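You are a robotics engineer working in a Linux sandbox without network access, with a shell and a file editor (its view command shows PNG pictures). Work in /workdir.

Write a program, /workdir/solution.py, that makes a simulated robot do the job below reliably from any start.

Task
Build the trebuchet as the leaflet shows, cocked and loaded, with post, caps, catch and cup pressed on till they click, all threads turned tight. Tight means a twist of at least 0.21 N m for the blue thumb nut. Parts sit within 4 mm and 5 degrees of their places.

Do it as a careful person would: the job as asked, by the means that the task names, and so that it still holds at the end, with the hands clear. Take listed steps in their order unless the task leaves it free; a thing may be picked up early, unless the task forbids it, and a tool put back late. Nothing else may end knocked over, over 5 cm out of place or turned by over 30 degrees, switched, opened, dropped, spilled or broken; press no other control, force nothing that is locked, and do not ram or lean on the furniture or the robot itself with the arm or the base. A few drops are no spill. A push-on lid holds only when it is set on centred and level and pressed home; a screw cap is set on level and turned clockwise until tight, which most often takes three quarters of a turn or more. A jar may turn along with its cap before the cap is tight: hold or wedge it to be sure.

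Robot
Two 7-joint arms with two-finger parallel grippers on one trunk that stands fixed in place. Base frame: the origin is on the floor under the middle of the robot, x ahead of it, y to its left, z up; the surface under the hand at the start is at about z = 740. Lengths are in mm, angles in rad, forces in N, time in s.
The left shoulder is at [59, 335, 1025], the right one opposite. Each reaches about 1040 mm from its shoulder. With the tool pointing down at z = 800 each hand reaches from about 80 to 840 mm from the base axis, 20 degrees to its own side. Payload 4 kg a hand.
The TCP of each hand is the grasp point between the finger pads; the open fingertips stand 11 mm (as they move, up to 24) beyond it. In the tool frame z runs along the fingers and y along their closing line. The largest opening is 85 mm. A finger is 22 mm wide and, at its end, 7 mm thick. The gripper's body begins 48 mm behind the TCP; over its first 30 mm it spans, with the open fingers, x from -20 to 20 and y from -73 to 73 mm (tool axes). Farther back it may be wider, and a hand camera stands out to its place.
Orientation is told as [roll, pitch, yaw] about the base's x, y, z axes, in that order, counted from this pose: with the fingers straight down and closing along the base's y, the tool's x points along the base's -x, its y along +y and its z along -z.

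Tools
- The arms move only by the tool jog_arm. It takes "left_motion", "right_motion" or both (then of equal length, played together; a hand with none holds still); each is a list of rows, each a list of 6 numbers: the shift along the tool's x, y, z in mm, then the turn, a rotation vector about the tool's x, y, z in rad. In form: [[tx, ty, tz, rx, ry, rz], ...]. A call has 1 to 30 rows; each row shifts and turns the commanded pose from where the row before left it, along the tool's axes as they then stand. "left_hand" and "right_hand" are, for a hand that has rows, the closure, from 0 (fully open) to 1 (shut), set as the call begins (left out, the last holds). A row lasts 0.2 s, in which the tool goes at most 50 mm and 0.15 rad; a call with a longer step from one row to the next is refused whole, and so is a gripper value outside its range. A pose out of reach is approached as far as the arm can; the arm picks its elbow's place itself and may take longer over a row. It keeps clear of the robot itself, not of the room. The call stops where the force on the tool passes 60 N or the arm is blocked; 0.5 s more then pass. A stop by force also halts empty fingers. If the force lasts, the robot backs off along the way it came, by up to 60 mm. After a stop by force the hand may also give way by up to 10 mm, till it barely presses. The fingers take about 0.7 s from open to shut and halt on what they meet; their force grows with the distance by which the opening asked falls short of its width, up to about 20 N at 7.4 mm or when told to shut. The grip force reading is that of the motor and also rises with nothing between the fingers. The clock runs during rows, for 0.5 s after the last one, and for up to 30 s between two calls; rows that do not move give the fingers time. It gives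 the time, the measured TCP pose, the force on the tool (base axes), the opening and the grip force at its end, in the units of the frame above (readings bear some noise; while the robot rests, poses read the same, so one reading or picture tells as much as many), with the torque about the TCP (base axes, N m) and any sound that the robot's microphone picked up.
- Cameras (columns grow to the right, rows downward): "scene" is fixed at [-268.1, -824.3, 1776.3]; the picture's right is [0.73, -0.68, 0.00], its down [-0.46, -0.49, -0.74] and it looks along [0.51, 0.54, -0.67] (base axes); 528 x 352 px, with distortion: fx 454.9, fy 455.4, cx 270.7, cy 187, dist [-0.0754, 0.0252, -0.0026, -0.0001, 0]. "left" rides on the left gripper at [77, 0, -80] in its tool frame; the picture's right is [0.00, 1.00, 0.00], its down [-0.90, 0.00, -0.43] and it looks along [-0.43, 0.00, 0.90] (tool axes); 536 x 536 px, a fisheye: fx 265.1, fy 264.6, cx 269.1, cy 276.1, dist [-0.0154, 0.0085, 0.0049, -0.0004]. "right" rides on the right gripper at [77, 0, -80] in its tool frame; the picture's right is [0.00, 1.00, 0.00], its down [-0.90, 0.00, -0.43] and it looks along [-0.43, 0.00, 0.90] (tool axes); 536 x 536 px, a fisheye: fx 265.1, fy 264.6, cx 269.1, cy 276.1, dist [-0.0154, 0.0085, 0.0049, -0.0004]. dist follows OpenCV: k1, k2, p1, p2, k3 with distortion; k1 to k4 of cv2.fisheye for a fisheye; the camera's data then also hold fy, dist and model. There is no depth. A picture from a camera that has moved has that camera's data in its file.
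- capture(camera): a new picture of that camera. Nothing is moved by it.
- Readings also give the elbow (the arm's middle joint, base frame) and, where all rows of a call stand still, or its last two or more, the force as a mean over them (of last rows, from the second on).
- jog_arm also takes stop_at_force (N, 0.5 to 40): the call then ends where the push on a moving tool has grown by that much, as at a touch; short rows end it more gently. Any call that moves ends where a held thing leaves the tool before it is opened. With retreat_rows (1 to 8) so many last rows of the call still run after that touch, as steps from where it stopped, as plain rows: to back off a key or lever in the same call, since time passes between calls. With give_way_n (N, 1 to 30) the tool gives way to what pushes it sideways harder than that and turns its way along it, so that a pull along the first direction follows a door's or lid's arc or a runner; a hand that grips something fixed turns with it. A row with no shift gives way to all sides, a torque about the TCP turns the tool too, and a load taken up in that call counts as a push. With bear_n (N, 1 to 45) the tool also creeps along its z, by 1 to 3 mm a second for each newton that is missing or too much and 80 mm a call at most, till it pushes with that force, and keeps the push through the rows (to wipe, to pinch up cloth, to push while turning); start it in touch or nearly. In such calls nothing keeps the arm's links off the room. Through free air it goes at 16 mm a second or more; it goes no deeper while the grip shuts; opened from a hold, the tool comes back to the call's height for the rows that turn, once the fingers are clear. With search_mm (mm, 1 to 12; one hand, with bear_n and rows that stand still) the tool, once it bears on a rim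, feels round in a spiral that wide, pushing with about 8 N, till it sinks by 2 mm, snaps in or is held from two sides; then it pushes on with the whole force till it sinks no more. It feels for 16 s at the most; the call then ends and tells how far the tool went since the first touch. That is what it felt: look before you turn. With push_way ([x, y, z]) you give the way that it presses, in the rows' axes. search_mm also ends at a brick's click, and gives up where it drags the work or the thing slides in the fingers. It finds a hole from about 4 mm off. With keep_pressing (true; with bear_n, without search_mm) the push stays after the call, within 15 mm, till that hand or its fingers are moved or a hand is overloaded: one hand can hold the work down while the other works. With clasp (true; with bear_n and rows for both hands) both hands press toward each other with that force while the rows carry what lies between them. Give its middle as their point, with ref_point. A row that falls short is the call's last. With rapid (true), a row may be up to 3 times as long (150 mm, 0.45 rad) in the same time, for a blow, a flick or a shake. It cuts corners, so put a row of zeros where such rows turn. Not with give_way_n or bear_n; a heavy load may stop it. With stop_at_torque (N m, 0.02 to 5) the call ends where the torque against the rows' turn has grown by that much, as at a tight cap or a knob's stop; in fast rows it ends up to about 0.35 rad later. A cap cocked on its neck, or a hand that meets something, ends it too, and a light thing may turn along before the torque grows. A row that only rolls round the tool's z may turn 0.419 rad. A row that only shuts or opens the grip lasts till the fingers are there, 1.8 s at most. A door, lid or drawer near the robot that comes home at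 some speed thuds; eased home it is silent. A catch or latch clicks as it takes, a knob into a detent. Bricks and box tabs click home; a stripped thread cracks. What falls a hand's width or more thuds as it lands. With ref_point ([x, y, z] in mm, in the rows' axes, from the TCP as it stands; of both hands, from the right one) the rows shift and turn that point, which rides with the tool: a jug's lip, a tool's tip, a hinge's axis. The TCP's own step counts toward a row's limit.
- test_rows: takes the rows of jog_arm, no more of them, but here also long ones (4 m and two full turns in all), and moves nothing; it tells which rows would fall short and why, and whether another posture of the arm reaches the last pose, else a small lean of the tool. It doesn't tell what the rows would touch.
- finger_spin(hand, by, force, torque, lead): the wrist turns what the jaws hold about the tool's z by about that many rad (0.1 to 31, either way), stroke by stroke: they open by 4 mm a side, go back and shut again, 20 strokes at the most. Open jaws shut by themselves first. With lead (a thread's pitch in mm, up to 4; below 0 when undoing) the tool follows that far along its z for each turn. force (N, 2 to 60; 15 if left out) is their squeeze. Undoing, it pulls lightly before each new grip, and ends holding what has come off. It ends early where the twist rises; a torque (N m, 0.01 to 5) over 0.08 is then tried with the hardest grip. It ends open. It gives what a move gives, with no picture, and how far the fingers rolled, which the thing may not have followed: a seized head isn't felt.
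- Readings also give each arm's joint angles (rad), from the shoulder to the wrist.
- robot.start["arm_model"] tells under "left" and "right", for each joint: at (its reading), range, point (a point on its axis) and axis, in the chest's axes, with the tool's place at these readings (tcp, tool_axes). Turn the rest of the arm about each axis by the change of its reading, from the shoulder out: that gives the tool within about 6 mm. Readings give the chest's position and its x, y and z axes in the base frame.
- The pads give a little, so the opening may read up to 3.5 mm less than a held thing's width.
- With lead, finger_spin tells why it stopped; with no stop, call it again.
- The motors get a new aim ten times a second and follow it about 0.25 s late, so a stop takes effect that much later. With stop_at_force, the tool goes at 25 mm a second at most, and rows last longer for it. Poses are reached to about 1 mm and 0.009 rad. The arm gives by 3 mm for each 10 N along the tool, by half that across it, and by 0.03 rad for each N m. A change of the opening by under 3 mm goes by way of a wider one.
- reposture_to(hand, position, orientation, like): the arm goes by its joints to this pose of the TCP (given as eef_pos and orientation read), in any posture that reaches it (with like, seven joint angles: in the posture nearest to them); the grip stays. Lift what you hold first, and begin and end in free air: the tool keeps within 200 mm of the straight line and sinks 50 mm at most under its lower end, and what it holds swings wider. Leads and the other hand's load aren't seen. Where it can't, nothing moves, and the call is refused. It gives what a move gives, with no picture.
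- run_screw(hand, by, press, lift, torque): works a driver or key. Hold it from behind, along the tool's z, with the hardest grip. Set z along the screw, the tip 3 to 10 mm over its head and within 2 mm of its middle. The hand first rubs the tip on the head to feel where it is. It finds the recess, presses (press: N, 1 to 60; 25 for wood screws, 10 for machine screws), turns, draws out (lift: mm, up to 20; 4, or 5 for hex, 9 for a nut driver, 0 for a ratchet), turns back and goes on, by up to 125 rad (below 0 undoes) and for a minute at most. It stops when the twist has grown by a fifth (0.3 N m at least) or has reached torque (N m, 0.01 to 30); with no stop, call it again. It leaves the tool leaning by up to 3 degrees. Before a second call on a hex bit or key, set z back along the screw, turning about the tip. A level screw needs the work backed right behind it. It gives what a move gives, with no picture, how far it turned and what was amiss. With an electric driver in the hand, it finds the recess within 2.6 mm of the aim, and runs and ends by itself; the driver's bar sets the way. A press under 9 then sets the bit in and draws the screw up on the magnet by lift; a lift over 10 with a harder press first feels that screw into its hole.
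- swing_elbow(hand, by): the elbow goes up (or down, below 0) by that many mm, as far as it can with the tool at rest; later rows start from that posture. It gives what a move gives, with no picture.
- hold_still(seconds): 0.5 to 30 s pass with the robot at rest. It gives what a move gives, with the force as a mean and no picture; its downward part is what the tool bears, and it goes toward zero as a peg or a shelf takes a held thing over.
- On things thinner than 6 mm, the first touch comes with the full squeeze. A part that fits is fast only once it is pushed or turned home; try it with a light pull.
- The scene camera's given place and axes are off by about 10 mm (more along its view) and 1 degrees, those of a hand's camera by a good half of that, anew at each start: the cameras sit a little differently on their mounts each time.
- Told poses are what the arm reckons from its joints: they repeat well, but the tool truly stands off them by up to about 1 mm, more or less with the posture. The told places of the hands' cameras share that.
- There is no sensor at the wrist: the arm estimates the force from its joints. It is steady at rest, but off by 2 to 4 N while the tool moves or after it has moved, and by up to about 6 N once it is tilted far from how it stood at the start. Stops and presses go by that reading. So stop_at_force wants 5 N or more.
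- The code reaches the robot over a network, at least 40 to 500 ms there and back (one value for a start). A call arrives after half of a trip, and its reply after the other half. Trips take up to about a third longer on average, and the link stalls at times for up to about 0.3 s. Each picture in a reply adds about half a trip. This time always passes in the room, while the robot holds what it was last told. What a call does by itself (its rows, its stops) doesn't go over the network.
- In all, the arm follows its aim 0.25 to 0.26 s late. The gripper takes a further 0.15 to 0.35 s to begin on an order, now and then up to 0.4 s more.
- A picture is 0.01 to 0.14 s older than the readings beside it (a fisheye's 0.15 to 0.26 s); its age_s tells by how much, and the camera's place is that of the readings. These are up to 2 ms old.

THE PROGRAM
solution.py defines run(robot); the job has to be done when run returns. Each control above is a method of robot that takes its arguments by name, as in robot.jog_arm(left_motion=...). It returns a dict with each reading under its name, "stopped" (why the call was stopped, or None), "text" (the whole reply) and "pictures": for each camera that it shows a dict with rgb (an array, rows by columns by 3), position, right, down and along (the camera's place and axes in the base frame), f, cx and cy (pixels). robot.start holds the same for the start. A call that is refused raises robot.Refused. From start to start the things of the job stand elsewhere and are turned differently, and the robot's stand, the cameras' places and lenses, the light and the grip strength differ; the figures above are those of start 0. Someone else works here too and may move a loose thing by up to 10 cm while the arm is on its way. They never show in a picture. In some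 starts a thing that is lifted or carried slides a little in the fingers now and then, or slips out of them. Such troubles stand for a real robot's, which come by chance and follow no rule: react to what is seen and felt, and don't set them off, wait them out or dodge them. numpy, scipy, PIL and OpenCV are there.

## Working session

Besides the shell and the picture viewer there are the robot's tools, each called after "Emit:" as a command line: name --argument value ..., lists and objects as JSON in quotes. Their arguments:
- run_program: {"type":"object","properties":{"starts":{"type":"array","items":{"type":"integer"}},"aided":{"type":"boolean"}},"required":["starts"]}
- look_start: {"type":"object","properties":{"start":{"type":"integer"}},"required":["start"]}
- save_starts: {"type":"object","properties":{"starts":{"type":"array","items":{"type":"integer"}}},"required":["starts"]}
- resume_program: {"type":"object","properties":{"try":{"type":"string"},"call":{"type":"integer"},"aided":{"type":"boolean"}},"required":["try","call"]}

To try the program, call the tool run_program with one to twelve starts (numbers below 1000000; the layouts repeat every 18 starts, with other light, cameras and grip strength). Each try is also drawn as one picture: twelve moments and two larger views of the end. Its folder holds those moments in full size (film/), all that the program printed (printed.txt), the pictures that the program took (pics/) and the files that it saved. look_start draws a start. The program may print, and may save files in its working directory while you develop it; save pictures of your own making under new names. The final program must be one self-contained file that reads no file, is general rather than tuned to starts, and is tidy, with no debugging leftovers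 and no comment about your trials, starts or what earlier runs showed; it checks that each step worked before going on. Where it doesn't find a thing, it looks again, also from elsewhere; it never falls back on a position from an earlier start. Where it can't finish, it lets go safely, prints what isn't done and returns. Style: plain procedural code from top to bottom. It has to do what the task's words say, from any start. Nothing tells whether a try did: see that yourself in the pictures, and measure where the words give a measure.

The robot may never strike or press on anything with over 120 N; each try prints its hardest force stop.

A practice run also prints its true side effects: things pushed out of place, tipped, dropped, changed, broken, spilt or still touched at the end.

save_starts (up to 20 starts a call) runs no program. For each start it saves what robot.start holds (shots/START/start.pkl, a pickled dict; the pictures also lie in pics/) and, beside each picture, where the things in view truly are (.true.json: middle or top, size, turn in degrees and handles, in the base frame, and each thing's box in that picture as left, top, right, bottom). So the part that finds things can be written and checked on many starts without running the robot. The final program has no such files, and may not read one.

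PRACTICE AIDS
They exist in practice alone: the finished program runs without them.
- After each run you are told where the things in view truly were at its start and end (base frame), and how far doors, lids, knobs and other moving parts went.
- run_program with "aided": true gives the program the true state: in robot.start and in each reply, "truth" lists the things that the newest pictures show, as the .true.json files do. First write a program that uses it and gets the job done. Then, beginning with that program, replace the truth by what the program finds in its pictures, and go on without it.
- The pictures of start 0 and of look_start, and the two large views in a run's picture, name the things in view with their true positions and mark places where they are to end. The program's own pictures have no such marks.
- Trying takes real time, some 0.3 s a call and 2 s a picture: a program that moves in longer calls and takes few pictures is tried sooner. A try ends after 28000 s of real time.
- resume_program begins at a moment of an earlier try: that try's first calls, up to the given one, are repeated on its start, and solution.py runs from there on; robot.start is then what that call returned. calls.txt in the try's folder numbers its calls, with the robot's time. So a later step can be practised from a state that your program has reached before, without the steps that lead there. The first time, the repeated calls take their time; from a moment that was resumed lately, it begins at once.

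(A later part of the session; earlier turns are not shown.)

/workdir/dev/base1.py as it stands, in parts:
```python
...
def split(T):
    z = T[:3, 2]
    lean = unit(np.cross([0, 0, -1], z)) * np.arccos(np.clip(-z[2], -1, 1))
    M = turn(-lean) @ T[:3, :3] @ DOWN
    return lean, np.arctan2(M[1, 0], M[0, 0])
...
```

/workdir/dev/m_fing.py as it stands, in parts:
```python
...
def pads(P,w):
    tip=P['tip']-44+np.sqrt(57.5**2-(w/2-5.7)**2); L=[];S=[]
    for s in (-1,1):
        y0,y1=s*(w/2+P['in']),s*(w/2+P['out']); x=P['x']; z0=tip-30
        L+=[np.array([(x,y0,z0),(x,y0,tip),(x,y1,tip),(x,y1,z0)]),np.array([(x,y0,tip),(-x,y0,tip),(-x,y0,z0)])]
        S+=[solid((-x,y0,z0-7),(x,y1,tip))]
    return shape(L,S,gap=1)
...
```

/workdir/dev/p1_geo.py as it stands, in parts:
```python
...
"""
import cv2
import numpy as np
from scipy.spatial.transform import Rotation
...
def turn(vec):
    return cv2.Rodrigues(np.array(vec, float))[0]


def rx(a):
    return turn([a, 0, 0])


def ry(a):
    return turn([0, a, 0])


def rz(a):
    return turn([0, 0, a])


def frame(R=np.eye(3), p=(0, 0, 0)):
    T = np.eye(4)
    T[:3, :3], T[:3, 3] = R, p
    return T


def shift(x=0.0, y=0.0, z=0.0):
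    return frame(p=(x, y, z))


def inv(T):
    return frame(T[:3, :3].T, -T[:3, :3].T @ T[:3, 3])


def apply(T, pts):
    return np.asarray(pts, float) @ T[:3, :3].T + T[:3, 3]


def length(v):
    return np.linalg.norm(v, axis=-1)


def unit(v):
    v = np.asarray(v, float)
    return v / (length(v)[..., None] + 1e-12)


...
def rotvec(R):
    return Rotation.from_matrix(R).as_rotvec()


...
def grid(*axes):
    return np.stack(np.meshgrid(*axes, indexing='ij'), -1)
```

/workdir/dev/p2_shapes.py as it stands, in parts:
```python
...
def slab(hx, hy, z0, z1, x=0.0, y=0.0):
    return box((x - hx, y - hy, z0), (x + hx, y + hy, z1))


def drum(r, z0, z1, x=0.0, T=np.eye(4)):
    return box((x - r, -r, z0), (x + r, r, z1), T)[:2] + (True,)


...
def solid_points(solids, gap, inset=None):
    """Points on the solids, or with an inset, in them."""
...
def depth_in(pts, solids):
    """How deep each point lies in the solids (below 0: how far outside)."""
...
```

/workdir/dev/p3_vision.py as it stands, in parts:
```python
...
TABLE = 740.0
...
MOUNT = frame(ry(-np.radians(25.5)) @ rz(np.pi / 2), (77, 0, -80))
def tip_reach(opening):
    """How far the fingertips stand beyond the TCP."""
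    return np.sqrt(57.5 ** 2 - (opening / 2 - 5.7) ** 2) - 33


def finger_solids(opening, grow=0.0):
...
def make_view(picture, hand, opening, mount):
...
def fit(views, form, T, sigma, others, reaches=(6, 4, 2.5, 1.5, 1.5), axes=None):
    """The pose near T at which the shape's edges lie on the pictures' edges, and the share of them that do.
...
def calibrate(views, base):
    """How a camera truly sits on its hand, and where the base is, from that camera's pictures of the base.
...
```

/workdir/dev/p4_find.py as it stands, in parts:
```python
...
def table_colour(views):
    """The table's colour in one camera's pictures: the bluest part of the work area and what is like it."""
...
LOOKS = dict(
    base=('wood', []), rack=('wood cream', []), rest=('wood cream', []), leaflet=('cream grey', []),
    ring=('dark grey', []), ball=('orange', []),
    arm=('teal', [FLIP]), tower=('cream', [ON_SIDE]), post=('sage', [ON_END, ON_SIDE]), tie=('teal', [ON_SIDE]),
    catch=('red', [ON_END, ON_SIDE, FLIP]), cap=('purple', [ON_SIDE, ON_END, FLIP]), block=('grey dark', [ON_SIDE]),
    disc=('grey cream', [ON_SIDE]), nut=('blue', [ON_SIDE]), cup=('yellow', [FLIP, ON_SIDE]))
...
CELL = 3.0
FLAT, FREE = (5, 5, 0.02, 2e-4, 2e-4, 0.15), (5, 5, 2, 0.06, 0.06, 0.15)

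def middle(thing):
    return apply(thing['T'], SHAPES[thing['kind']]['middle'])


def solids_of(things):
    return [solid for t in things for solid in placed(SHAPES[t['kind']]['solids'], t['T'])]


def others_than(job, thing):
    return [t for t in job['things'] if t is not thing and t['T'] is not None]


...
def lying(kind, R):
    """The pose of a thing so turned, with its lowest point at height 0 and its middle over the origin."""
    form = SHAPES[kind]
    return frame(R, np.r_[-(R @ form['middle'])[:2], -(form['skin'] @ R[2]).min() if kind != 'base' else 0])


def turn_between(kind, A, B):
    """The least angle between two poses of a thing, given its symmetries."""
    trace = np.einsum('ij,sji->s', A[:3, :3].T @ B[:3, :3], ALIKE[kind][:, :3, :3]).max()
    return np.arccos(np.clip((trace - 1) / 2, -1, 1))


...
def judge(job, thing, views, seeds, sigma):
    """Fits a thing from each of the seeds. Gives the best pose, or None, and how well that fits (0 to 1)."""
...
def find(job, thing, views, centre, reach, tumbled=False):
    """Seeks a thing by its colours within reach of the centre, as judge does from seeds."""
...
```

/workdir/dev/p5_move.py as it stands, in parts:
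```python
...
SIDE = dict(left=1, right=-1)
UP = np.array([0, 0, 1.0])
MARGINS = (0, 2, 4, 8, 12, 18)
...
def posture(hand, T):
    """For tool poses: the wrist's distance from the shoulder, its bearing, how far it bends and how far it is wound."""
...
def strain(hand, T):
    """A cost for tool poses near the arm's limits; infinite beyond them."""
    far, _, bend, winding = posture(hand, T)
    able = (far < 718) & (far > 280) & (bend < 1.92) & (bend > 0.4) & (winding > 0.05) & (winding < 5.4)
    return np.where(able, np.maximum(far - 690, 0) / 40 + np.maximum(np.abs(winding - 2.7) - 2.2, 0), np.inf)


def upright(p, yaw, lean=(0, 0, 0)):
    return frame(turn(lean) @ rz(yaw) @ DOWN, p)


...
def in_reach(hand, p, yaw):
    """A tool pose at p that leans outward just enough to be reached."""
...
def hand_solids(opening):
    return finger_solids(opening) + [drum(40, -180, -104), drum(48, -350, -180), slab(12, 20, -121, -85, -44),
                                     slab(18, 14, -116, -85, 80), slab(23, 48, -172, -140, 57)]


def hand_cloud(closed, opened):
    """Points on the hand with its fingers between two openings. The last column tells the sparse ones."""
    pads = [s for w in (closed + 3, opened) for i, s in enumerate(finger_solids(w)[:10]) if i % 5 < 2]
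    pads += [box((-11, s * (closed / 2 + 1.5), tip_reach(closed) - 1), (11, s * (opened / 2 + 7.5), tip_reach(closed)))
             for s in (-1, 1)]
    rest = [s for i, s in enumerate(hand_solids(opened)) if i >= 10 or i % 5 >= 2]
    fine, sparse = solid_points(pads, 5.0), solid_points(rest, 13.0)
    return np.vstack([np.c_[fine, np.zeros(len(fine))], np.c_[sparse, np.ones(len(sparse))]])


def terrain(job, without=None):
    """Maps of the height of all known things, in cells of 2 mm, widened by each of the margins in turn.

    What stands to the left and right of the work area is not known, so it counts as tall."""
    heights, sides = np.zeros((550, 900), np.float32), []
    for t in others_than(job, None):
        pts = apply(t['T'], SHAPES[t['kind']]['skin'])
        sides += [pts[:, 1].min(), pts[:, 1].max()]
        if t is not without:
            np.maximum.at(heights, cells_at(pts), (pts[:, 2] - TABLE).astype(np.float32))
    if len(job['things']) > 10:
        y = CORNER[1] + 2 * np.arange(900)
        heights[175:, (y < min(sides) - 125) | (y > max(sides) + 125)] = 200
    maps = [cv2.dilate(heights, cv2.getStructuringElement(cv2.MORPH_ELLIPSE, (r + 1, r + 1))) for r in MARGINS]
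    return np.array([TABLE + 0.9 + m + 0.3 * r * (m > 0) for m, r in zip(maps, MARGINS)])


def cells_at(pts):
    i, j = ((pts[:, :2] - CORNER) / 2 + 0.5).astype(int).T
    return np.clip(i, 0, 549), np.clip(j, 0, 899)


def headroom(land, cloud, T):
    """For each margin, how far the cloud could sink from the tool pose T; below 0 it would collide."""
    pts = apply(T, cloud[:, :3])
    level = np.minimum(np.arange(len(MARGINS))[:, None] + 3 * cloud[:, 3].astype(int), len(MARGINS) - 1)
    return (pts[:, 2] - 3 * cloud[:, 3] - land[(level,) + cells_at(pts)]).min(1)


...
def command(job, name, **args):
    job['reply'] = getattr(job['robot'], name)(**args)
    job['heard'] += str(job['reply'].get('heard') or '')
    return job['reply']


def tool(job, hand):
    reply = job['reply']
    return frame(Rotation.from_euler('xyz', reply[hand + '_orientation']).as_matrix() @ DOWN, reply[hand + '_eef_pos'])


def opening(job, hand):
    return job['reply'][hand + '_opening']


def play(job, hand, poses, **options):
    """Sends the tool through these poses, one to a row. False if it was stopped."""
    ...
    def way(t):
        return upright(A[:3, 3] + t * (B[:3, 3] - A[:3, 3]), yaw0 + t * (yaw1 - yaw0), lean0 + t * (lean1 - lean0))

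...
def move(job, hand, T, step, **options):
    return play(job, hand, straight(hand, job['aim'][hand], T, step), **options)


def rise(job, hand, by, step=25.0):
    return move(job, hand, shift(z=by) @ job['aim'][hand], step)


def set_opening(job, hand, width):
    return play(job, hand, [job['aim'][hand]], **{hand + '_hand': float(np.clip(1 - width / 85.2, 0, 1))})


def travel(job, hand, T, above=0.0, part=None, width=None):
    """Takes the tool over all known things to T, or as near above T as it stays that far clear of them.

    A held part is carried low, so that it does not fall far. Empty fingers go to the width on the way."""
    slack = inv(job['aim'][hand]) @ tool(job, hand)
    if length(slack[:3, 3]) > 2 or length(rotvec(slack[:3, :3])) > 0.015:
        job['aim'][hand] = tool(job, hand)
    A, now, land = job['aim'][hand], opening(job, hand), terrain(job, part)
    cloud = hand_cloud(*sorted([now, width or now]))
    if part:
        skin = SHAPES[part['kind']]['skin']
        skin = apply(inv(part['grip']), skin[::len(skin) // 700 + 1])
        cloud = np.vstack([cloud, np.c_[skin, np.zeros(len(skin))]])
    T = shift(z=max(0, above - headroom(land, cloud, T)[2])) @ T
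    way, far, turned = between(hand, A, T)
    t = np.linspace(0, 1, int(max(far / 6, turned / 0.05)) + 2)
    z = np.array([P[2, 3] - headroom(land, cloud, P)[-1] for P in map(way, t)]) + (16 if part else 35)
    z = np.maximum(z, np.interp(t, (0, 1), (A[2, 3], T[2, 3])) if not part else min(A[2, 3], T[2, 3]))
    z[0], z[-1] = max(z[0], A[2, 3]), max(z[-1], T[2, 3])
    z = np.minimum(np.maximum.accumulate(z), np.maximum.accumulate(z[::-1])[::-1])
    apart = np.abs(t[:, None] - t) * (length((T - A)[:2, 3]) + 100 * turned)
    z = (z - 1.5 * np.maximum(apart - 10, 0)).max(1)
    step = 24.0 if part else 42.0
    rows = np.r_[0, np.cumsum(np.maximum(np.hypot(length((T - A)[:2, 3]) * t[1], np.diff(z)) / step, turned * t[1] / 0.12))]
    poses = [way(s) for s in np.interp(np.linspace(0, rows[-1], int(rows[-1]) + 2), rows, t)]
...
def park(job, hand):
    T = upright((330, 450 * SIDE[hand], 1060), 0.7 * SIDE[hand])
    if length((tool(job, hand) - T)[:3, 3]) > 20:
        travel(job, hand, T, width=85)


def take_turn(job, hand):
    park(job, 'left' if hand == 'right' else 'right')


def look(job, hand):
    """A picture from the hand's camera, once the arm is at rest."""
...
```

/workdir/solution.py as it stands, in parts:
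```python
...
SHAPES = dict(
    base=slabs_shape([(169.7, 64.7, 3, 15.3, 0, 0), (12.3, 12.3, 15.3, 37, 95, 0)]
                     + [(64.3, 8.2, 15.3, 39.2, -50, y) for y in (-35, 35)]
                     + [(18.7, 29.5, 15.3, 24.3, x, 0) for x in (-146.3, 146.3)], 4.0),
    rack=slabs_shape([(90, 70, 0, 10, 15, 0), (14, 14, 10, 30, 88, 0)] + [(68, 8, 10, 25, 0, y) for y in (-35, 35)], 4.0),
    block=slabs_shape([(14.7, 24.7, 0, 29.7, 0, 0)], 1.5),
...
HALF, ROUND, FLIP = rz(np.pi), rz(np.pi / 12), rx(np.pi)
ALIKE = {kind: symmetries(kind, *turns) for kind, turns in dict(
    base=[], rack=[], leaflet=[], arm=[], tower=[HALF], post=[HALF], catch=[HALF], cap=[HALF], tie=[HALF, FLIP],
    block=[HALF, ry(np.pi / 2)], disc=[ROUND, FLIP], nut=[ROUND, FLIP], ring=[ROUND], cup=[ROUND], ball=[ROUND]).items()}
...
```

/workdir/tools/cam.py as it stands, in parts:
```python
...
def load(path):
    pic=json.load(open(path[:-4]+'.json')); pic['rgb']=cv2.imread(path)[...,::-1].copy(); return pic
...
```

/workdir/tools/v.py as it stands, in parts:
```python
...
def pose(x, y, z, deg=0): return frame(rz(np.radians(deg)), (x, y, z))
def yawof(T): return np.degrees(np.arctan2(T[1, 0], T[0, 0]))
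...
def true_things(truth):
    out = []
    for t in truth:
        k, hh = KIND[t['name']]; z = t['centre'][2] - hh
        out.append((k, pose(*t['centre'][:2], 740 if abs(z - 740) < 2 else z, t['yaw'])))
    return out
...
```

```bash
cd /workdir; cat > dev/p6_plan.py <<'E'
# ---------------------------------------------------------------- choosing a grip
# For each kind, where the pads may take it: the closing direction, a point between the pads, and the width there.
X, Y, Z = np.eye(3)
PINCHES = dict(
    block=[(X, (0, 0, 15), 30), (Y, (0, 0, 15), 50)],
    tower=[(Y, (0, 0, 135), 8.2), (X, (0, 0, 146), 27.8)],
    tie=[(Y, (0, 0, 4.6), 14), (Z, (0, 0, 4.6), 9.2)],
    post=[(X, (0, 0, 127), 16), (Y, (0, 0, 143), 31), (Y, (0, 0, 100), 16)],
    arm=[(Y, (-20, 0, 4.6), 16.2), (-Y, (-20, 0, 4.6), 16.2)],
    catch=[(X, (0, 0, 22), 5.6), (X, (0, 0, 7.4), 22.6), (Y, (0, 0, 7.4), 37.5)],
    cap=[(Y, (0, 0, 7.4), 14.5), (X, (0, 0, 7.4), 34.5), (Z, (0, 0, 7.4), 14.8)],
    disc=[(Y, (0, 0, 4.5), 39.5)],
    nut=[(Y, (0, 0, 7), 29.5)],
    cup=[(Y, (0, 0, 20), 48.6)],
    ball=[(Y, (0, 0, 26), 51.5)])
CROWDING = (np.inf, np.inf, 1.6, 0.6, 0.2, 0.05, 0)
TO_TAKE, TO_LEAVE = 12, 8


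@cache
def grips(kind):
    """Tool poses in a thing's axes that hold it, their widths, and a cost that grows as the pads touch less of it."""
    found, seen = [], []
    for y, point, width in PINCHES[kind]:
        for angle in np.arange(24) * np.pi / 12:
            z = turn(y * angle) @ (X if y[2] else -Z)
            axes = frame(np.c_[np.cross(y, z), y, z], point)
            if any(np.abs(ALIKE[kind] @ axes - other).max((1, 2)).min() < 0.2 for other in seen):
                continue
            seen.append(axes)
            skin = apply(inv(axes), SHAPES[kind]['skin'])
            face = skin[np.abs(skin[:, 1] - width / 2) < 1.2]
            for across in (0, -6, 6):
                for past in (14, 11, 8, 5.5, 4, 2.7, 1.3, 0, -1.5):
                    touch = np.sum((np.abs(face[:, 0] - across) < 11) & (np.abs(face[:, 2] - past + 19) < 18.5))
                    if touch > 12 and (past > 5 or kind != 'ball'):
                        cost = 0.03 * abs(across) - 1.5 * np.log(touch) - 0.05 * past
                        found.append((axes @ shift(across, 0, past - tip_reach(width)), width, cost))
    poses, widths, costs = map(np.array, zip(*found))
    return poses, widths, costs - costs.min()


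@cache
def hand_fits(kind, number):
    poses, widths, _ = grips(kind)
    skin = apply(inv(poses[number]), SHAPES[kind]['skin'][::3])
    return depth_in(skin[skin[:, 2] < 30], hand_solids(widths[number] + 1)).max(initial=-1) < 0


def awkwardness(job, hand, poses):
    """A cost for tool poses that lean, strain the arm, or are like one that went wrong before."""
    lean, higher = np.arccos(np.clip(-poses[..., 2, 2], -1, 1)), shift(z=70) @ poses
    cost = np.maximum(strain(hand, poses), strain(hand, higher)) + 2 * lean ** 2
    for T in job['failed'][hand]:
        cost += 1.5 * (np.abs((poses - T)[..., :3, :] * (80, 80, 80, 1)).max((-1, -2)) < 30)
    tips = poses[..., 2, 3] - 11 * np.abs(poses[..., 2, 0]) + 11 * poses[..., 2, 2]
    return np.where((lean < 0.87) & (tips > TABLE) & (poses[..., 1, 3] * SIDE[hand] > -260), cost, np.inf)


def roomiest(land, cloud, poses, costs, limit):
    """The cost and number of the cheapest tool pose, counting how near the hand comes to other things."""
    best = (limit, None)
    for i in np.argsort(costs):
        if costs[i] >= best[0]:
            break
        clear = np.sum(headroom(land, cloud, poses[i]) >= 0)
        if poses[i][2, 2] > -0.99 and clear > 1:
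            clear = min(clear, np.sum(headroom(land, cloud, poses[i] @ shift(z=-30)) >= 0))
        if costs[i] + CROWDING[clear] < best[0]:
            best = (costs[i] + CROWDING[clear], i)
    return best


def transfer(job, land, kind, start, goal, limit=12.0):
    """The cheapest way, under the limit, for one hand to take a thing at the start and leave it at the goal."""
    poses, widths, costs = grips(kind)
    starts, goals, best = start @ ALIKE[kind], goal @ ALIKE[kind], dict(cost=limit, hand=None)
    for hand in SIDE:
        takes, leaves = starts @ poses[:, None], goals @ poses[:, None]
        take_costs, leave_costs = awkwardness(job, hand, takes), awkwardness(job, hand, leaves)
        least = costs + take_costs.min(1) + leave_costs.min(1)
        for k in np.argsort(least):
            if least[k] >= best['cost']:
                break
            w, spare = widths[k], best['cost'] - costs[k]
            leave, j = roomiest(land, hand_cloud(w, w + TO_LEAVE), leaves[k], leave_costs[k], spare - take_costs[k].min())
            if j is None or not hand_fits(kind, k):
                continue
            take, i = roomiest(land, hand_cloud(w, w + TO_TAKE), takes[k], take_costs[k], spare - leave)
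            if i is not None:
                best = dict(cost=costs[k] + take + leave, hand=hand, grip=poses[k], width=w, start=starts[i], goal=goals[j])
    return best


def free_spots(job, land, part, goal):
    """A few clear places on the table among the parts, handy for both hands."""
    spots = grid(np.arange(300, 700, 12.0), np.arange(-400, 400, 12.0), [TABLE]).reshape(-1, 3)
    spots = spots[[cv2.pointPolygonTest(job['hull'], (x, y), False) > 0 for x, y, _ in spots]]
    room = 2 * cv2.distanceTransform((land[0] < TABLE + 2).astype(np.uint8), cv2.DIST_L2, 3)[cells_at(spots)]
    tall = 2 * cv2.distanceTransform((land[0] < TABLE + 70).astype(np.uint8), cv2.DIST_L2, 3)[cells_at(spots)]
    far = np.max([length(spots + 340 * UP - (59, 335 * s, 1025)) for s in SIDE.values()], 0)
    cost = (np.maximum(far - 660, 0) + 4 * np.maximum(SHAPES[part['kind']]['radius'] + 35 - room, 0)
            + np.maximum(110 - tall, 0) + 0.1 * length(spots - (part['T'] + goal)[:3, 3] / 2))
    chosen = []
    for _ in range(3):
        chosen.append(spots[cost.argmin()])
        cost[length(spots - chosen[-1]) < 70] = np.inf
    return chosen


def tilt(kind, T):
    return np.arccos(np.clip((T @ ALIKE[kind])[:, 2, 2].max(), -1, 1))


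def plan_for(job, part, goal):
    """The next move for a part: straight to its goal, or first to a free spot where it can be taken better."""
    kind, land = part['kind'], terrain(job, part)
    best = dict(transfer(job, land, kind, part['T'], goal), final=True)
    if best['cost'] < 4:
        return best
    if best['hand'] is None:
        best['cost'] = 30.0
    skin, tried = SHAPES[kind]['skin'][::7], []
    for spot in free_spots(job, land, part, goal):
        for R in [np.eye(3)] + LOOKS[kind][1]:
            for yaw in np.arange(8) * np.pi / 4:
                T = frame(rz(yaw), spot) @ lying(kind, R)
                if (tilt(kind, T) > tilt(kind, part['T']) + 0.3 or land[(3,) + cells_at(apply(T, skin))].max() > TABLE + 2
                        or any(length(apply(U, SHAPES[kind]['middle']) - apply(T, SHAPES[kind]['middle'])) < 1
                               and turn_between(kind, T, U) < 0.1 for U in tried)):
                    continue
                tried.append(T)
                extra = 2.5 + 0.5 * part['detours'] + tilt(kind, T)
                onward = transfer(job, land, kind, T, goal, min(12.0, best['cost'] - extra))
                if onward['hand'] is None and tilt(kind, T) > tilt(kind, part['T']) - 0.5:
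                    continue
                extra += onward['cost']
                first = transfer(job, land, kind, part['T'], T, min(12.0, best['cost'] - extra))
                if first['hand']:
                    best = dict(first, cost=first['cost'] + extra, final=False)
    return best


E
python3 - <<'E'
p=open('/workdir/dev/p1_geo.py').read()
if 'functools' not in p: p=p.replace("import cv2\n","from functools import cache\n\nimport cv2\n")
open('/workdir/dev/p1_geo.py','w').write(p)
p=open('/workdir/dev/p5_move.py').read()
p=p.replace("def hand_cloud(closed, opened):","@cache\ndef hand_cloud(closed, opened):")
p=p.replace("0.3 * r * (m > 0)","0.2 * r * (m > 0)")
p=p.replace("cloud = hand_cloud(*sorted([now, width or now]))","cloud = hand_cloud(*sorted([round(now), round(width or now)]))")
p=p.replace("(16 if part else 35)","(26 if part else 35)")
open('/workdir/dev/p5_move.py','w').write(p)
E
cat > dev/p7_job.py <<'E'
# ---------------------------------------------------------------- looking round
# Stations for the camera: x and y from the base (y toward the hand's own side), z, and the hand's yaw in degrees.
OUTLOOKS = [(-60, 370, 1010, 30), (-70, 110, 990, 0), (-40, 90, 985, 90), (30, 340, 1020, 130), (-70, 150, 1000, 180)]
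CLOSE_UPS = [(-20, 30, 830, 180), (20, 30, 830, 0)]
STOCK = ('base leaflet rack tower tower post arm rest ball cup catch cap cap tie tie nut block block disc disc disc '
         'ring').split()
WORK_AREA = (330, 580)
GOOD = 0.3


def tour(job, hand, centre, stations):
    take_turn(job, hand)
    views, s = [], SIDE[hand]
    for x, y, z, yaw in stations:
        travel(job, hand, in_reach(hand, (centre[0] + x, centre[1] + s * y, z), s * np.radians(yaw)), above=20, width=85)
        views.append(look(job, hand))
    return views


def first(job, kind):
    return next(t for t in job['things'] if t['kind'] == kind)


def search_table(job, thing, views):
    """Seeks a thing all over the work area, first where and how it is likeliest to be."""
    kind, centre, near = thing['kind'], first(job, 'base')['T'][:2, 3], dict(tower='rack', rest='arm').get(thing['kind'])
    near = first(job, near)['T'] if near else None
    T, quality = None, 0.0
    if kind == 'leaflet':
        T, quality = find(job, thing, views, centre + (300, 0), (120, 200))
    elif kind == 'tower' and near is not None:
        seeds = [near @ frame(rx(lean), (0, y, 10)) for y in (-35, 35) for lean in np.arange(-3, 4) * 0.05]
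        T, quality = judge(job, thing, views, seeds, LEANING)
    elif kind == 'rest' and near is not None:
        T, quality = find(job, thing, views, near[:2, 3], (110, 110))
    for tumbled in (False, True)[:1 + (kind in PINCHES)]:
        if quality < GOOD + 0.1 * tumbled and kind != 'rest':
            T, quality = max((T, quality), find(job, thing, views, centre, WORK_AREA, tumbled), key=lambda found: found[1])
    thing['T'] = T if quality > GOOD - 0.1 * (kind not in PINCHES) else None


def survey(job):
    """Finds the base, learns from it how the two cameras sit, and finds everything else."""
    base, centre = first(job, 'base'), np.array([550.0, 0])
    views = {hand: [make_view(job['robot'].start['pictures'][hand], hand, opening(job, hand), MOUNT)] for hand in SIDE}
    for _ in range(3):
        for hand in SIDE:
            job['table'][hand] = table_colour(views[hand])
            for view in views[hand]:
                view['table'] = job['table'][hand]
        T, quality = find(job, base, views['left'] + views['right'], centre, (220, 300))
        if len(views['left']) > 1 and T is not None:
            worst = 1.0
            for hand in SIDE:
                job['mount'][hand], T, support = max([calibrate(views[hand], T @ frame(R)) for R in (np.eye(3), HALF)],
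                                                     key=lambda found: found[2])
                worst = min(worst, support)
            if worst > 0.45:
                base['T'] = T
                break
        centre = T[:2, 3] if quality > 0.1 else centre
        views = {hand: tour(job, hand, centre, OUTLOOKS) for hand in SIDE}
    if base['T'] is None:
        return False
    for view in views['left'] + views['right']:
        view['cam'] = view['tool'] @ job['mount'][view['hand']]
    for thing in job['things'][1:]:
        search_table(job, thing, views['left'] + views['right'])
    job['hull'] = cv2.convexHull(np.array([middle(t)[:2] for t in others_than(job, None)], np.float32))
    for hand in ('right', 'left'):
        mount, T, support = calibrate(views[hand] + tour(job, hand, base['T'][:2, 3], CLOSE_UPS), base['T'])
        if support > 0.45:
            job['mount'][hand], base['T'] = mount, T
    return True


def carry_base(job, T):
    """Takes the base to be at T, lying level, with all that is built on it."""
    base = first(job, 'base')
    change = frame(rz(np.arctan2(T[1, 0], T[0, 0])), (T[0, 3], T[1, 3], TABLE)) @ inv(base['T'])
    for thing in [base] + job['built']:
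        thing['T'] = change @ thing['T']


def seek(job, hand, thing, centre):
    """Looks for a thing that is not where it was: from three sides round the centre, then over the whole table."""
    thing['T'] = None
    rise(job, hand, max(0, 950 - job['aim'][hand][2, 3]))
    views, bearing = [], np.arctan2(centre[1] - 335 * SIDE[hand], centre[0] - 59)
    for winding in (0.7, 2.7, 4.7)[::1 if posture(hand, job['aim'][hand])[3] < 2.7 else -1]:
        travel(job, hand, in_reach(hand, (centre[0], centre[1], 950), bearing + SIDE[hand] * winding), above=40, width=85)
        views.append(look(job, hand))
    T, quality = find(job, thing, views, centre, (150, 150), tumbled=True)
    if quality > GOOD + 0.1:
        thing['T'] = T
    else:
        search_table(job, thing, views + look_everywhere(job))


def look_everywhere(job):
    return [view for hand in SIDE for view in tour(job, hand, first(job, 'base')['T'][:2, 3], OUTLOOKS)]


# ---------------------------------------------------------------- taking a part
BACK = shift(z=-60)


def aimed(job, hand, T):
    """What to ask for so that the tool, which stands a little off its aim, comes to T."""
    now, aim = tool(job, hand), job['aim'][hand]
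    return frame(aim[:3, :3] @ now[:3, :3].T @ T[:3, :3], T[:3, 3] + (aim - now)[:3, 3])


def arrived(job, hand):
    miss = inv(job['aim'][hand]) @ tool(job, hand)
    return length(miss[:3, 3]) < 5 and length(rotvec(miss[:3, :3])) < 0.04


def holds(job, hand, width):
    return abs(opening(job, hand) - width + 0.5) < min(4.0, 0.45 * width)


def take(job, part, plan):
    """Takes a part up as planned. False if it is not in the hand, and has to be planned for anew."""
    hand, grip, width, kind = plan['hand'], plan['grip'], plan['width'], part['kind']
    sigma = LEANING if kind in ('tower', 'arm') or 0.03 < tilt(kind, part['T']) < 1.5 else FLAT
    part['T'] = plan['start']
    take_turn(job, hand)
    there = travel(job, hand, part['T'] @ grip @ BACK, above=8, width=width + TO_TAKE)
    views = [look(job, hand)]
    if not (there and arrived(job, hand)):
        return back_off(job, hand, part['T'] @ grip)
    T, quality = judge(job, part, views, [part['T']], sigma)
    if quality < 0.45:
        T, quality = max((T, quality + 0.05), find(job, part, views, middle(part), (110, 110)), key=lambda found: found[1])
    if quality < GOOD + 0.05:
        seek(job, hand, part, middle(part))
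        return False
    change, part['T'] = inv(part['T'] @ grip) @ T @ grip, T
    if length(change[:3, 3]) > 6 or length(rotvec(change[:3, :3])) > 0.12:
        return False

    target = aimed(job, hand, part['T'] @ grip)
    move(job, hand, target @ BACK, 12)
    if not move(job, hand, target, 5, stop_at_force=8) and length((tool(job, hand) - target)[:3, 3]) > 3:
        return back_off(job, hand, part['T'] @ grip)
    views.append(look(job, hand))
    blockers = solids_of(others_than(job, part))
    T, support = fit(views, SHAPES[kind], part['T'], sigma, blockers, (4, 2.5, 1.5, 1.5))
    if fit(views[1:], SHAPES[kind], T, sigma, blockers, (1.5,))[1] < 0.2:
        move(job, hand, job['aim'][hand] @ BACK, 12)
        return False
    part['T'] = T
    if abs((inv(tool(job, hand)) @ T @ grip)[1, 3]) > 1.2:
        move(job, hand, aimed(job, hand, T @ grip), 2, stop_at_force=8)
    set_opening(job, hand, 0)
    command(job, 'hold_still', seconds=0.5)
    if not holds(job, hand, width):
        let_go(job, hand, width + TO_TAKE)
        return back_off(job, hand, part['T'] @ grip)

    off = inv(grip) @ inv(T) @ tool(job, hand)
    part['grip'] = grip @ frame(ry(rotvec(off[:3, :3])[1]), off[:3, 3] * (1, 0, 1))
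    closing = tool(job, hand)[:3, 1]
    move(job, hand, shift(*20 * unit(UP - closing * closing[2])) @ job['aim'][hand], 2.5)
    return True


def let_go(job, hand, width):
    set_opening(job, hand, width)
    move(job, hand, job['aim'][hand] @ shift(z=-15), 5)
    move(job, hand, job['aim'][hand] @ shift(z=-45), 15)


def back_off(job, hand, tried):
    job['failed'][hand].append(tried)
    job['aim'][hand] = tool(job, hand)
    move(job, hand, job['aim'][hand] @ shift(z=-40), 12)
    return False


def see_in_hand(job, hand, part, view):
    """Fits a held part anew; it may have slid or swung between the pads."""
    form, here = SHAPES[part['kind']], view['tool']
    blockers, axes = solids_of(others_than(job, part)), here @ shift(z=15)
    down = -unit(UP - here[:3, 1] * here[2, 1])

    def attempt(T):
        return fit([view], form, T, (0.5, 0.3, 2, 0.01, 0.04, 0.01), blockers, (4, 2.5, 1.5, 1.5), axes)

    was = here @ inv(part['grip'])
    T, support = attempt(was)
    slid = max([attempt(shift(*d * down) @ was) for d in (3.5, 7, 11, 15, 19, 24)], key=lambda found: found[1])
    if slid[1] > support + 0.03:
        T, support = slid
    for _ in range(3 * (support < 0.55)):
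        near = [frame(ry(s * 5 / form['radius'])) for s in (-1, 1)] + [shift(s * 3) for s in (-1, 1)]
        better = max([attempt(axes @ D @ inv(axes) @ T) for D in near], key=lambda found: found[1])
        if better[1] < support + 0.04:
            break
        T, support = better
    part['T'], part['grip'] = T, inv(T) @ here
    return support


# ---------------------------------------------------------------- putting a part in its place
# The leaflet's steps: the part, its place on the base, the step whose part it sits on, and whether it clicks.
STEPS = [
    ('block', shift(146.3, 0, 15.2), None, False), ('block', shift(-146.3, 0, 15.2), None, False),
    ('tower', shift(-50, 35, 15.2), None, False), ('tower', shift(-50, -35, 15.2), None, False),
    ('tie', frame(rz(np.pi / 2), (-101.2, 0, 45)), None, False), ('tie', frame(rz(np.pi / 2), (1.2, 0, 45)), None, False),
    ('post', shift(95, 0, 15.2), None, True),
    ('arm', shift(15, 0, 160.3), None, False),
    ('catch', shift(95, 0, 160), 6, True), ('cap', shift(-50, 35, 165), 2, True), ('cap', shift(-50, -35, 165), 3, True),
    ('disc', shift(-115, 0, 172.7), 7, False), ('disc', shift(-115, 0, 181.7), 7, False),
    ('disc', shift(-115, 0, 190.7), 7, False),
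    ('nut', shift(-115, 0, 207.2), 7, False),
    ('cup', shift(150.3, 0, 169.3), 7, True),
    ('ball', shift(150.3, 0, 188), 15, False)]
NUT_TRAVEL = 7.3


def seat_in_view(job, view, part, step):
    """Where a step's part belongs, going by the base and by what it sits on as this view shows them."""
    base, (_, place, on, _) = first(job, 'base'), step
    T, support = fit([view], SHAPES['base'], base['T'], (3, 3, 0.3, 5e-4, 5e-4, 0.02), solids_of(others_than(job, base)))
    if support < 0.3:
        return base['T'] @ place
    carry_base(job, T)
    seat = T @ place
    if on is not None:
        under, start = job['built'][on], T @ STEPS[on][1]
        form = SHAPES[under['kind']]
        near = length(apply(start, form['pts']) - seat[:3, 3]) < 50
        form = dict(form, pts=form['pts'][near], tan=form['tan'][near],
                    rods=[rod for rod in form['rods'] if length(apply(start, rod[0]) - seat[:3, 3]) < 50])
        U, support = fit([view], form, start, (1.5, 1.5, 0.02, 1e-4, 1e-4, 1e-4), solids_of(others_than(job, under)),
                         (4, 2.5, 1.5, 1.5))
        if support > 0.3:
            seat = shift(*(U - start)[:3, 3]) @ seat
    return seat


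def press(job, hand, force, **options):
    job['aim'][hand] = tool(job, hand)
    play(job, hand, [job['aim'][hand]] * 4, bear_n=force, push_way=(-job['aim'][hand][2, :3]).tolist(), **options)


def put(job, part, plan, step):
    """Carries the held part to its goal and seats it. False if it left the hand on the way."""
    hand, goal, width, skin = plan['hand'], plan['goal'], plan['width'], SHAPES[part['kind']]['skin']
    clicks, alike = bool(step and step[3]), step and inv(first(job, 'base')['T'] @ step[1]) @ goal
    entry = max(0, -headroom(terrain(job, part), np.c_[skin, np.zeros(len(skin))], goal)[1])
    travel(job, hand, shift(z=entry + 24) @ goal @ part['grip'], part=part)
    job['heard'], tries = '', 0
    for _ in range(9):
        view = look(job, hand)
        if not holds(job, hand, width):
            return False
        see_in_hand(job, hand, part, view)
        if step:
            goal = seat_in_view(job, view, part, step) @ alike
        off = (part['T'] @ inv(goal))[:3] @ np.r_[apply(goal, SHAPES[part['kind']]['middle']), 1] - apply(goal, SHAPES[part['kind']]['middle'])
        if tries and off[2] < 1.5 and length(off) < 3 and not clicks or tries == 4:
            break
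        if tries and off[2] < entry + 3 and not (off[2] < 2.5 and length(off) < 3.5):
            move(job, hand, shift(z=entry + 10 - off[2]) @ job['aim'][hand], 4)
            continue
        if off[2] > 2.5:
            target = aimed(job, hand, goal @ part['grip'])
            move(job, hand, shift(z=max(entry + 4, min(off[2], entry + 12))) @ target, 6)
            if length(off[:2]) > 5 or off[2] > entry + 45:
                continue
            move(job, hand, shift(z=-1.5) @ target, 2.5, stop_at_force=6)
        seat, tries = (goal @ part['grip'])[2, 3], tries + 1
        if step and holds(job, hand, width) and (clicks or tool(job, hand)[2, 3] > seat + 1.5):
            press(job, hand, 10 + 2 * tries if clicks else 8)
            if tool(job, hand)[2, 3] > seat + 3 and 'snap' not in job['heard'] and tries > 1:
                press(job, hand, 12 if clicks else 8, search_mm=3)
        if not holds(job, hand, width):
            return False
        if not step or ('snap' in job['heard'] if clicks else tool(job, hand)[2, 3] < seat + 1.5):
            break
    part['T'] = tool(job, hand) @ inv(part['grip'])
    let_go(job, hand, width + TO_LEAVE)
    return True


def is_seated(job, hand, part, step):
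    """Looks whether a part that has been let go sits in its place."""
    view = look(job, hand)
    seat = seat_in_view(job, view, part, step)
    T, quality = judge(job, part, [view], [part['T'], shift(z=5) @ part['T']], (1.5, 1.5, 1.5, 0.02, 0.02, 0.03))
    if quality < 0.2:
        return False
    off = apply(T, SHAPES[part['kind']]['middle']) - apply(seat, SHAPES[part['kind']]['middle'])
    return length(off) < 3.2 and (part['kind'] == 'ball' or min(turn_between(part['kind'], T, seat), 9) < 0.07
                                  or len(ALIKE[part['kind']]) > 20 and tilt(part['kind'], T) < 0.07)


def tighten(job, nut):
    """Turns the nut down the stud till it is tight."""
    step, width = STEPS[14], PINCHES['nut'][0][2]
    top = nut['T'][:3, 3] + (0, 0, tip_reach(width) + 2.5)
    hand = min(SIDE, key=lambda h: posture(h, upright(top, 0))[0])
    target = upright(top, posture(hand, upright(top, 0))[1] + SIDE[hand] * 2.7)
    take_turn(job, hand)
    travel(job, hand, target @ shift(z=-35), above=8, width=width + TO_TAKE)
    nut['T'] = seat_in_view(job, look(job, hand), nut, step)
    target[:3, 3] = nut['T'][:3, 3] + (0, 0, tip_reach(width) + 2.5)
    move(job, hand, aimed(job, hand, target), 5, stop_at_force=8)
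    turned, tight = 0.0, 0
    while tight < 2 and turned < 60:
        reply = command(job, 'finger_spin', hand=hand, by=3.0 if tight else 20.0, force=60 if tight else 20, lead=1.25,
                        torque=0.29 if tight else 0.25)
        turned += reply['fingers rolled'] + 0.3
        tight = tight + 1 if 'rose' in str(reply['stopped']) else 0
    job['aim'][hand] = tool(job, hand)
    nut['T'] = shift(z=-NUT_TRAVEL) @ nut['T']
    let_go(job, hand, width + TO_TAKE)
    return tight == 2


def build(job, step):
    """Does one step of the leaflet. False if it can't be done."""
    kind, place = step[:2]
    for attempt in range(12):
        loose = [t for t in job['things'] if t['kind'] == kind and not any(t is b for b in job['built'])]
        if all(t['T'] is None for t in loose):
            search_table(job, loose[0], look_everywhere(job))
            if loose[0]['T'] is None:
                return False
        plans = [(plan_for(job, t, first(job, 'base')['T'] @ place), t) for t in loose if t['T'] is not None]
        plan, part = min(plans, key=lambda p: p[0]['cost'])
        hand = plan['hand']
        if hand is None:
            return False
        if not take(job, part, plan):
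            continue
        if not put(job, part, plan, step if plan['final'] else None):
            seek(job, hand, part, tool(job, hand)[:3, 3])
        elif not plan['final']:
            part['detours'] += 1
        elif is_seated(job, hand, part, step):
            part['T'] = first(job, 'base')['T'] @ place
            job['built'].append(part)
            return kind != 'nut' or tighten(job, part)
        else:
            seek(job, hand, part, middle(part))
    return False


def run(robot):
    job = dict(robot=robot, reply=robot.start, heard='', built=[], table={}, mount=dict(left=MOUNT, right=MOUNT),
               failed=dict(left=[], right=[]), things=[dict(kind=kind, T=None, detours=0) for kind in STOCK])
    job['aim'] = {hand: tool(job, hand) for hand in SIDE}
    done = 0
    if survey(job):
        while done < len(STEPS) and build(job, STEPS[done]):
            done += 1
    for hand in SIDE:
        park(job, hand)
    print('Not done: ' + ', '.join(step[0] for step in STEPS[done:]) if done < len(STEPS) else 'The trebuchet is built.')
E
python3 - <<'E'
p=open('/workdir/dev/p4_find.py').read()
p=p.replace("FLAT, FREE = (5, 5, 0.02, 2e-4, 2e-4, 0.15), (5, 5, 2, 0.06, 0.06, 0.15)","FLAT, LEANING = (5, 5, 0.02, 2e-4, 2e-4, 0.15), (3, 3, 0.3, 0.04, 0.04, 0.05)\nFREE = (5, 5, 2, 0.06, 0.06, 0.15)")
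open('/workdir/dev/p4_find.py','w').write(p)
p=open('/workdir/dev/p5_move.py').read()
p=p.replace("if len(job['things']) > 10:","if len(sides) > 20:")
open('/workdir/dev/p5_move.py','w').write(p)
E
cat > dev/t_plan.py <<'E'
exec(open('/workdir/tools/v.py').read())
import json
def layout(s):
    th = {}
    for c in ('scene', 'left', 'right'):
        for t in json.load(open(f'/workdir/shots/{s}/pics/000_{c}.true.json'))['things']: th[t['name'], tuple(t['centre'])] = t
    things = [dict(kind=k, T=T, detours=0) for k, T in true_things(th.values())]
    job = dict(things=things, built=[], failed=dict(left=[], right=[])); B = first(job, 'base')['T']
    tw = [t['T'] for t in things if t['kind'] == 'tower']
    things.append(dict(kind='rack', T=pose(*(tw[0] + tw[-1])[:2, 3] / 2, 740, yawof(tw[0])))); things.append(dict(kind='leaflet', T=pose(B[0, 3] + 210, B[1, 3], 740)))
    for k, p in (('nut', (B[0, 3] + 40, -470)), ('cup', (B[0, 3] - 60, -540))):
        if not any(t['kind'] == k for t in things): things.append(dict(kind=k, T=pose(*p, 740), detours=0))
    job['hull'] = cv2.convexHull(np.array([middle(t)[:2] for t in things], np.float32)); return job
if __name__ == '__main__':
  for s in map(int, sys.argv[1:]):
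    job = layout(s); B = first(job, 'base')['T']; out = []; t0 = time.time()
    for kind, place, on, clicks in STEPS:
        for _ in range(4):
            loose = [t for t in job['things'] if t['kind'] == kind and not any(t is b for b in job['built'])]
            if not loose: part = dict(kind=kind); job['things'].append(part); break
            plan, part = min([(plan_for(job, t, B @ place), t) for t in loose], key=lambda p: p[0]['cost'])
            if not plan['hand']: out.append(f'{kind} NONE!!!'); break
            P = plan['start'] @ plan['grip']; tipz = apply(plan['grip'], (0, 0, tip_reach(plan['width'])))[2]
            out.append(f"{kind}{'' if plan['final'] else '>>'} {plan['hand'][0]}{plan['cost']:.1f} w{plan['width']:.0f} t{tipz:.0f}" + (f" L{np.degrees(np.arccos(-P[2, 2])):.0f}" if P[2, 2] > -0.99 else ''))
            if plan['final']: break
            part['T'] = plan['goal']; part['detours'] += 1
        part['T'] = B @ place; job['built'].append(part)
    print(s, f'{time.time() - t0:.0f}s', '; '.join(out))
E
python3 dev/t_plan.py 0 5
```

```text
0 12s block r1.9 w50 t14; block r2.5 w30 t15 L15; tower l0.0 w8 t121; tower l0.0 w8 t121; tie NONE!!!; tie NONE!!!; post l0.0 w16 t113; arm l0.8 w16 t-9; catch l1.7 w6 t18; cap l3.3 w34 t2; cap l3.3 w34 t2; disc l1.4 w40 t3; disc r2.6 w40 t5 L15; disc r2.6 w40 t5 L15; nut r0.7 w30 t12; cup r0.0 w49 t6; ball r0.2 w52 t15
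5 11s block r1.9 w50 t14; block r2.4 w50 t14; tower l1.4 w8 t124 L15; tower l1.9 w28 t132 L15; tie NONE!!!; tie NONE!!!; post l1.1 w16 t115 L30; arm r1.5 w16 t-6 L15; catch r2.0 w6 t18 L15; cap r3.4 w34 t2; cap l4.9 w34 t5 L15; disc r1.7 w40 t3; disc r1.9 w40 t3; disc r2.6 w40 t5 L15; nut r1.9 w30 t4 L15; cup r0.0 w49 t6; ball r0.2 w52 t15
```

```bash
cd /workdir; sed -i 's/+ 3 \* cloud\[:, 3\].astype(int), len/+ 2 * cloud[:, 3].astype(int), len/' dev/p5_move.py; sed -i "s/if best\['cost'\] < 4:/if best['cost'] < 3:/" dev/p6_plan.py
cat > tmp/t.py <<'E'
exec(open('/workdir/tools/v.py').read())
for kind in ('catch','cap'):
    P,W,C=grips(kind)
    for k in np.argsort(C):
        if P[k][2,2]<-0.99 and abs(P[k][0,3])+abs(P[k][1,3])<1 and hand_fits(kind,k): print(kind,W[k],round(apply(P[k],(0,0,tip_reach(W[k])))[2],1),round(C[k],2),end=' | ')
print({k:len(grips(k)[0]) for k in PINCHES})
E
python3 tmp/t.py;  python3 dev/t_plan.py 0 5
```

```text
catch 22.6 -6.6 0.61 | catch 37.5 -6.6 0.61 | catch 22.6 -3.6 0.76 | catch 37.5 -3.6 0.76 | catch 37.5 -0.6 0.91 | catch 22.6 -0.6 0.91 | catch 37.5 1.9 1.31 | catch 22.6 1.9 1.31 | catch 5.6 16.5 1.46 | catch 37.5 3.4 1.54 | catch 22.6 3.4 1.54 | catch 5.6 18.0 1.72 | catch 22.6 4.7 1.78 | catch 37.5 4.7 1.78 | catch 5.6 19.3 1.98 | catch 22.6 6.1 2.05 | catch 37.5 6.1 2.05 | catch 5.6 20.7 2.28 | catch 22.6 7.4 2.35 | catch 37.5 7.4 2.35 | catch 5.6 22.0 2.62 | catch 37.5 8.9 3.03 | catch 22.6 8.9 3.03 | catch 5.6 23.5 3.03 | cap 14.5 -6.6 0.56 | cap 14.5 -3.6 0.71 | cap 14.5 -0.6 0.86 | cap 34.5 -6.6 0.99 | cap 34.5 -3.6 1.14 | cap 14.5 1.9 1.25 | cap 34.5 -0.6 1.29 | cap 14.5 3.4 1.49 | cap 34.5 1.9 1.69 | cap 14.5 4.7 1.73 | cap 34.5 3.4 1.92 | cap 14.5 6.1 2.0 | cap 34.5 4.7 2.16 | cap 14.5 7.4 2.29 | cap 34.5 6.1 2.43 | cap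 14.5 8.9 2.64 | cap 34.5 7.4 2.73 | cap 34.5 8.9 3.07 | {'block': 972, 'tower': 1296, 'tie': 648, 'post': 1944, 'arm': 1296, 'catch': 1944, 'cap': 1620, 'disc': 324, 'nut': 648, 'cup': 648, 'ball': 288}
0 9s block r1.9 w50 t14; block r2.5 w30 t15 L15; tower l0.0 w8 t121; tower l0.0 w8 t121; tie NONE!!!; tie r3.9 w14 t2; post l0.0 w16 t113; arm l0.8 w16 t-9; catch l1.7 w6 t18; cap l3.3 w34 t2; cap l3.3 w34 t2; disc l1.4 w40 t3; disc r2.6 w40 t5 L15; disc r2.6 w40 t5 L15; nut r0.7 w30 t12; cup r0.0 w49 t6; ball r0.2 w52 t15
5 9s block r1.9 w50 t14; block r2.4 w50 t14; tower l1.4 w8 t124 L15; tower l1.9 w28 t132 L15; tie l3.9 w14 t2; tie NONE!!!; post l1.1 w16 t115 L30; arm r1.5 w16 t-6 L15; catch r2.0 w6 t18 L15; cap r3.4 w34 t2; cap l4.9 w34 t5 L15; disc r1.7 w40 t3; disc r1.9 w40 t3; disc r2.6 w40 t5 L15; nut r1.9 w30 t4 L15; cup r0.0 w49 t6; ball r0.2 w52 t15
```

```bash
cd /workdir; cat > tmp/t.py <<'E'
__name__='x'; exec(open('/workdir/dev/t_plan.py').read())
job=layout(0); B=first(job,'base')['T']
def why(kind, place, G, w):
    land=terrain(job); cloud=hand_cloud(w,w+8); T=B@place@G; pts=apply(T,cloud[:,:3])
    level = np.minimum(np.arange(len(MARGINS))[:, None] + 2 * cloud[:, 3].astype(int), len(MARGINS) - 1)
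    h=pts[:, 2] - 3 * cloud[:, 3] - land[(level,) + cells_at(pts)]
    for l in range(6): i=h[l].argmin(); print(kind,l,h[l,i].round(1),cloud[i].round(0),apply(inv(B),pts[i]).round(0))
def add(n): job['things'].append(dict(kind=STEPS[n][0],T=B@STEPS[n][1]))
for n in range(4): add(n)
why('tie',STEPS[4][1],upright((0,0,2+tip_reach(14)),0),14)
why('tie',STEPS[5][1],upright((0,0,2+tip_reach(14)),0),14)
for n in range(4,8): add(n)
why('catch',STEPS[8][1],upright((0,0,16.5+tip_reach(5.6)),np.pi/2),5.6)
E
python3 tmp/t.py
```

```text
tie 0 28.0 [-8. 25. 18.  0.] [-126.    8.   53.]
tie 1 -5.2 [ -28.  -28. -104.    1.] [-73.  28. 175.]
tie 2 -62.0 [-20. -43. -48.   1.] [-58.  20. 119.]
tie 3 -98.5 [-17. -43. -13.   1.] [-58.  17.  84.]
tie 4 -98.5 [-17. -43. -13.   1.] [-58.  17.  84.]
tie 5 -98.5 [-17. -43. -13.   1.] [-58.  17.  84.]
tie 0 30.8 [-11. -18.  24.   0.] [20. 11. 47.]
tie 1 30.4 [-11. -18.  24.   0.] [20. 11. 47.]
tie 2 -62.0 [-20.  43. -48.   1.] [-42.  20. 119.]
tie 3 -98.5 [-17.  33. -13.   1.] [-31.  17.  84.]
tie 4 -98.5 [-17.  33. -13.   1.] [-31.  17.  84.]
tie 5 -98.5 [-17.  33. -13.   1.] [-31.  17.  84.]
catch 0 5.8 [-11.  -7.  24.   0.] [102.  11. 176.]
catch 1 5.4 [-11. -11.  24.   0.] [106.  11. 176.]
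catch 2 5.0 [-11. -11.  24.   0.] [106.  11. 176.]
catch 3 4.2 [-11. -14.  24.   0.] [109.  11. 176.]
catch 4 3.4 [-11. -14.  24.   0.] [109.  11. 176.]
catch 5 2.2 [-11. -14.  24.   0.] [109.  11. 176.]
```

```bash
cd /workdir; python3 - <<'E'
p=open('/workdir/dev/p5_move.py').read()
p=p.replace("""    fine, sparse = solid_points(pads, 5.0), solid_points(rest, 13.0)
""","""    fine, sparse = solid_points(pads, 5.0), solid_points(rest[:-1], 9.0)
    sparse = np.vstack([sparse[depth_in(sparse + (0, 0, 3), rest) < 0], solid_points(rest[-1:], 25.0)])
""")
p=p.replace("""    return finger_solids(opening) + [drum(40, -180, -104), drum(48, -350, -180), slab(12, 20, -121, -85, -44),
                                     slab(18, 14, -116, -85, 80), slab(23, 48, -172, -140, 57)]""",
"""    return finger_solids(opening) + [slab(12, 20, -121, -85, -44), slab(18, 14, -116, -85, 80),
                                     slab(23, 48, -172, -140, 57), drum(39, -180, -104), drum(50, -350, -180)]""")
p=p.replace("+ 2 * cloud[:, 3].astype(int), len","+ cloud[:, 3].astype(int), len")
open('/workdir/dev/p5_move.py','w').write(p)
E
cat > tmp/t.py <<'E'
__name__='x'; exec(open('/workdir/dev/t_plan.py').read())
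c=hand_cloud(14,22); print(len(c), c[:,3].sum())
job=layout(0); B=first(job,'base')['T']
def add(n): job['things'].append(dict(kind=STEPS[n][0],T=B@STEPS[n][1]))
for n in range(8): add(n)
part=first(job,'catch'); land=terrain(job,part)
p=transfer(job,land,'catch',part['T'],B@STEPS[8][1]); print(p['cost'],p['grip'],p['width'])
P,W,C=grips('catch')
for k in range(len(P)):
    if W[k]<6 and P[k][2,2]<-.99 and abs(P[k][1,3])<1: print(k,C[k],P[k][:3,3],hand_fits('catch',k), headroom(land,hand_cloud(W[k],W[k]+12),p['start']@P[k]), headroom(land,hand_cloud(W[k],W[k]+8),p['goal']@P[k]))
E
python3 tmp/t.py
```

```text
1473 457.0
1.716395324324493 [[ 0.    1.    0.    0.  ]
 [ 1.    0.    0.    0.  ]
 [ 0.    0.   -1.   42.43]
 [ 0.    0.    0.    1.  ]] 5.6
0 0.4881336006519419 [ 0.    0.   32.43] False [7.04 7.04 7.04 7.04 7.04 7.04] [-2.66 -3.06 -3.46 -4.26 -5.06 -6.26]
1 0.6381336006519405 [ 0.    0.   35.43] False [10.04 10.04 10.04 10.04 10.04 10.04] [ 0.34 -0.06 -0.46 -1.26 -2.06 -3.26]
2 0.7881336006519408 [ 0.    0.   38.43] False [13.04 13.04 13.04 13.04 13.04 13.04] [ 3.34  2.94  2.54  1.74  0.94 -0.26]
3 1.4647207708399161 [ 0.    0.   40.93] True [15.54 15.54 15.54 15.54 15.54 15.54] [5.84 5.44 5.04 4.24 3.44 2.24]
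4 1.716395324324492 [ 0.    0.   42.43] True [17.04 17.04 17.04 17.04 17.04 17.04] [7.34 6.94 6.54 5.74 4.94 3.74]
5 1.9816924132612765 [ 0.    0.   43.73] True [18.34 18.34 18.34 18.34 18.34 18.34] [8.64 8.24 7.84 7.04 6.24 5.04]
6 2.2829184330021635 [ 0.    0.   45.13] True [19.74 19.74 19.74 19.74 19.74 19.74] [10.04  9.64  9.24  8.44  7.64  6.44]
7 2.621400768193096 [ 0.    0.   46.43] True [21.04 21.04 21.04 21.04 21.04 21.04] [11.34 10.94 10.54  9.74  8.94  7.74]
8 3.0311160951644114 [ 0.    0.   47.93] True [22.54 22.54 22.54 22.54 22.54 22.54] [12.84 12.44 12.04 11.24 10.44  9.24]
```

```bash
cd /workdir; cat >> tmp/t.py <<'E'
for hand in SIDE:
    a=awkwardness(job,hand,(part['T']@ALIKE['catch'])@P[:,None]); b=awkwardness(job,hand,(B@STEPS[8][1]@ALIKE['catch'])@P[:,None]); print(hand,a[2:6],b[2:6])
print(part['T'][:3,3])
E
python3 tmp/t.py | tail -16
```

```text
8 3.0311160951644114 [ 0.    0.   47.93] True [22.54 22.54 22.54 22.54 22.54 22.54] [12.84 12.44 12.04 11.24 10.44  9.24]
left [[inf inf]
 [inf inf]
 [0.2 0. ]
 [0.2 0. ]] [[0. 0.]
 [0. 0.]
 [0. 0.]
 [0. 0.]]
right [[inf inf]
 [inf inf]
 [inf inf]
 [inf inf]] [[0.   0.05]
 [0.   0.05]
 [0.   0.05]
 [0.   0.05]]
[400. 260. 740.]
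```

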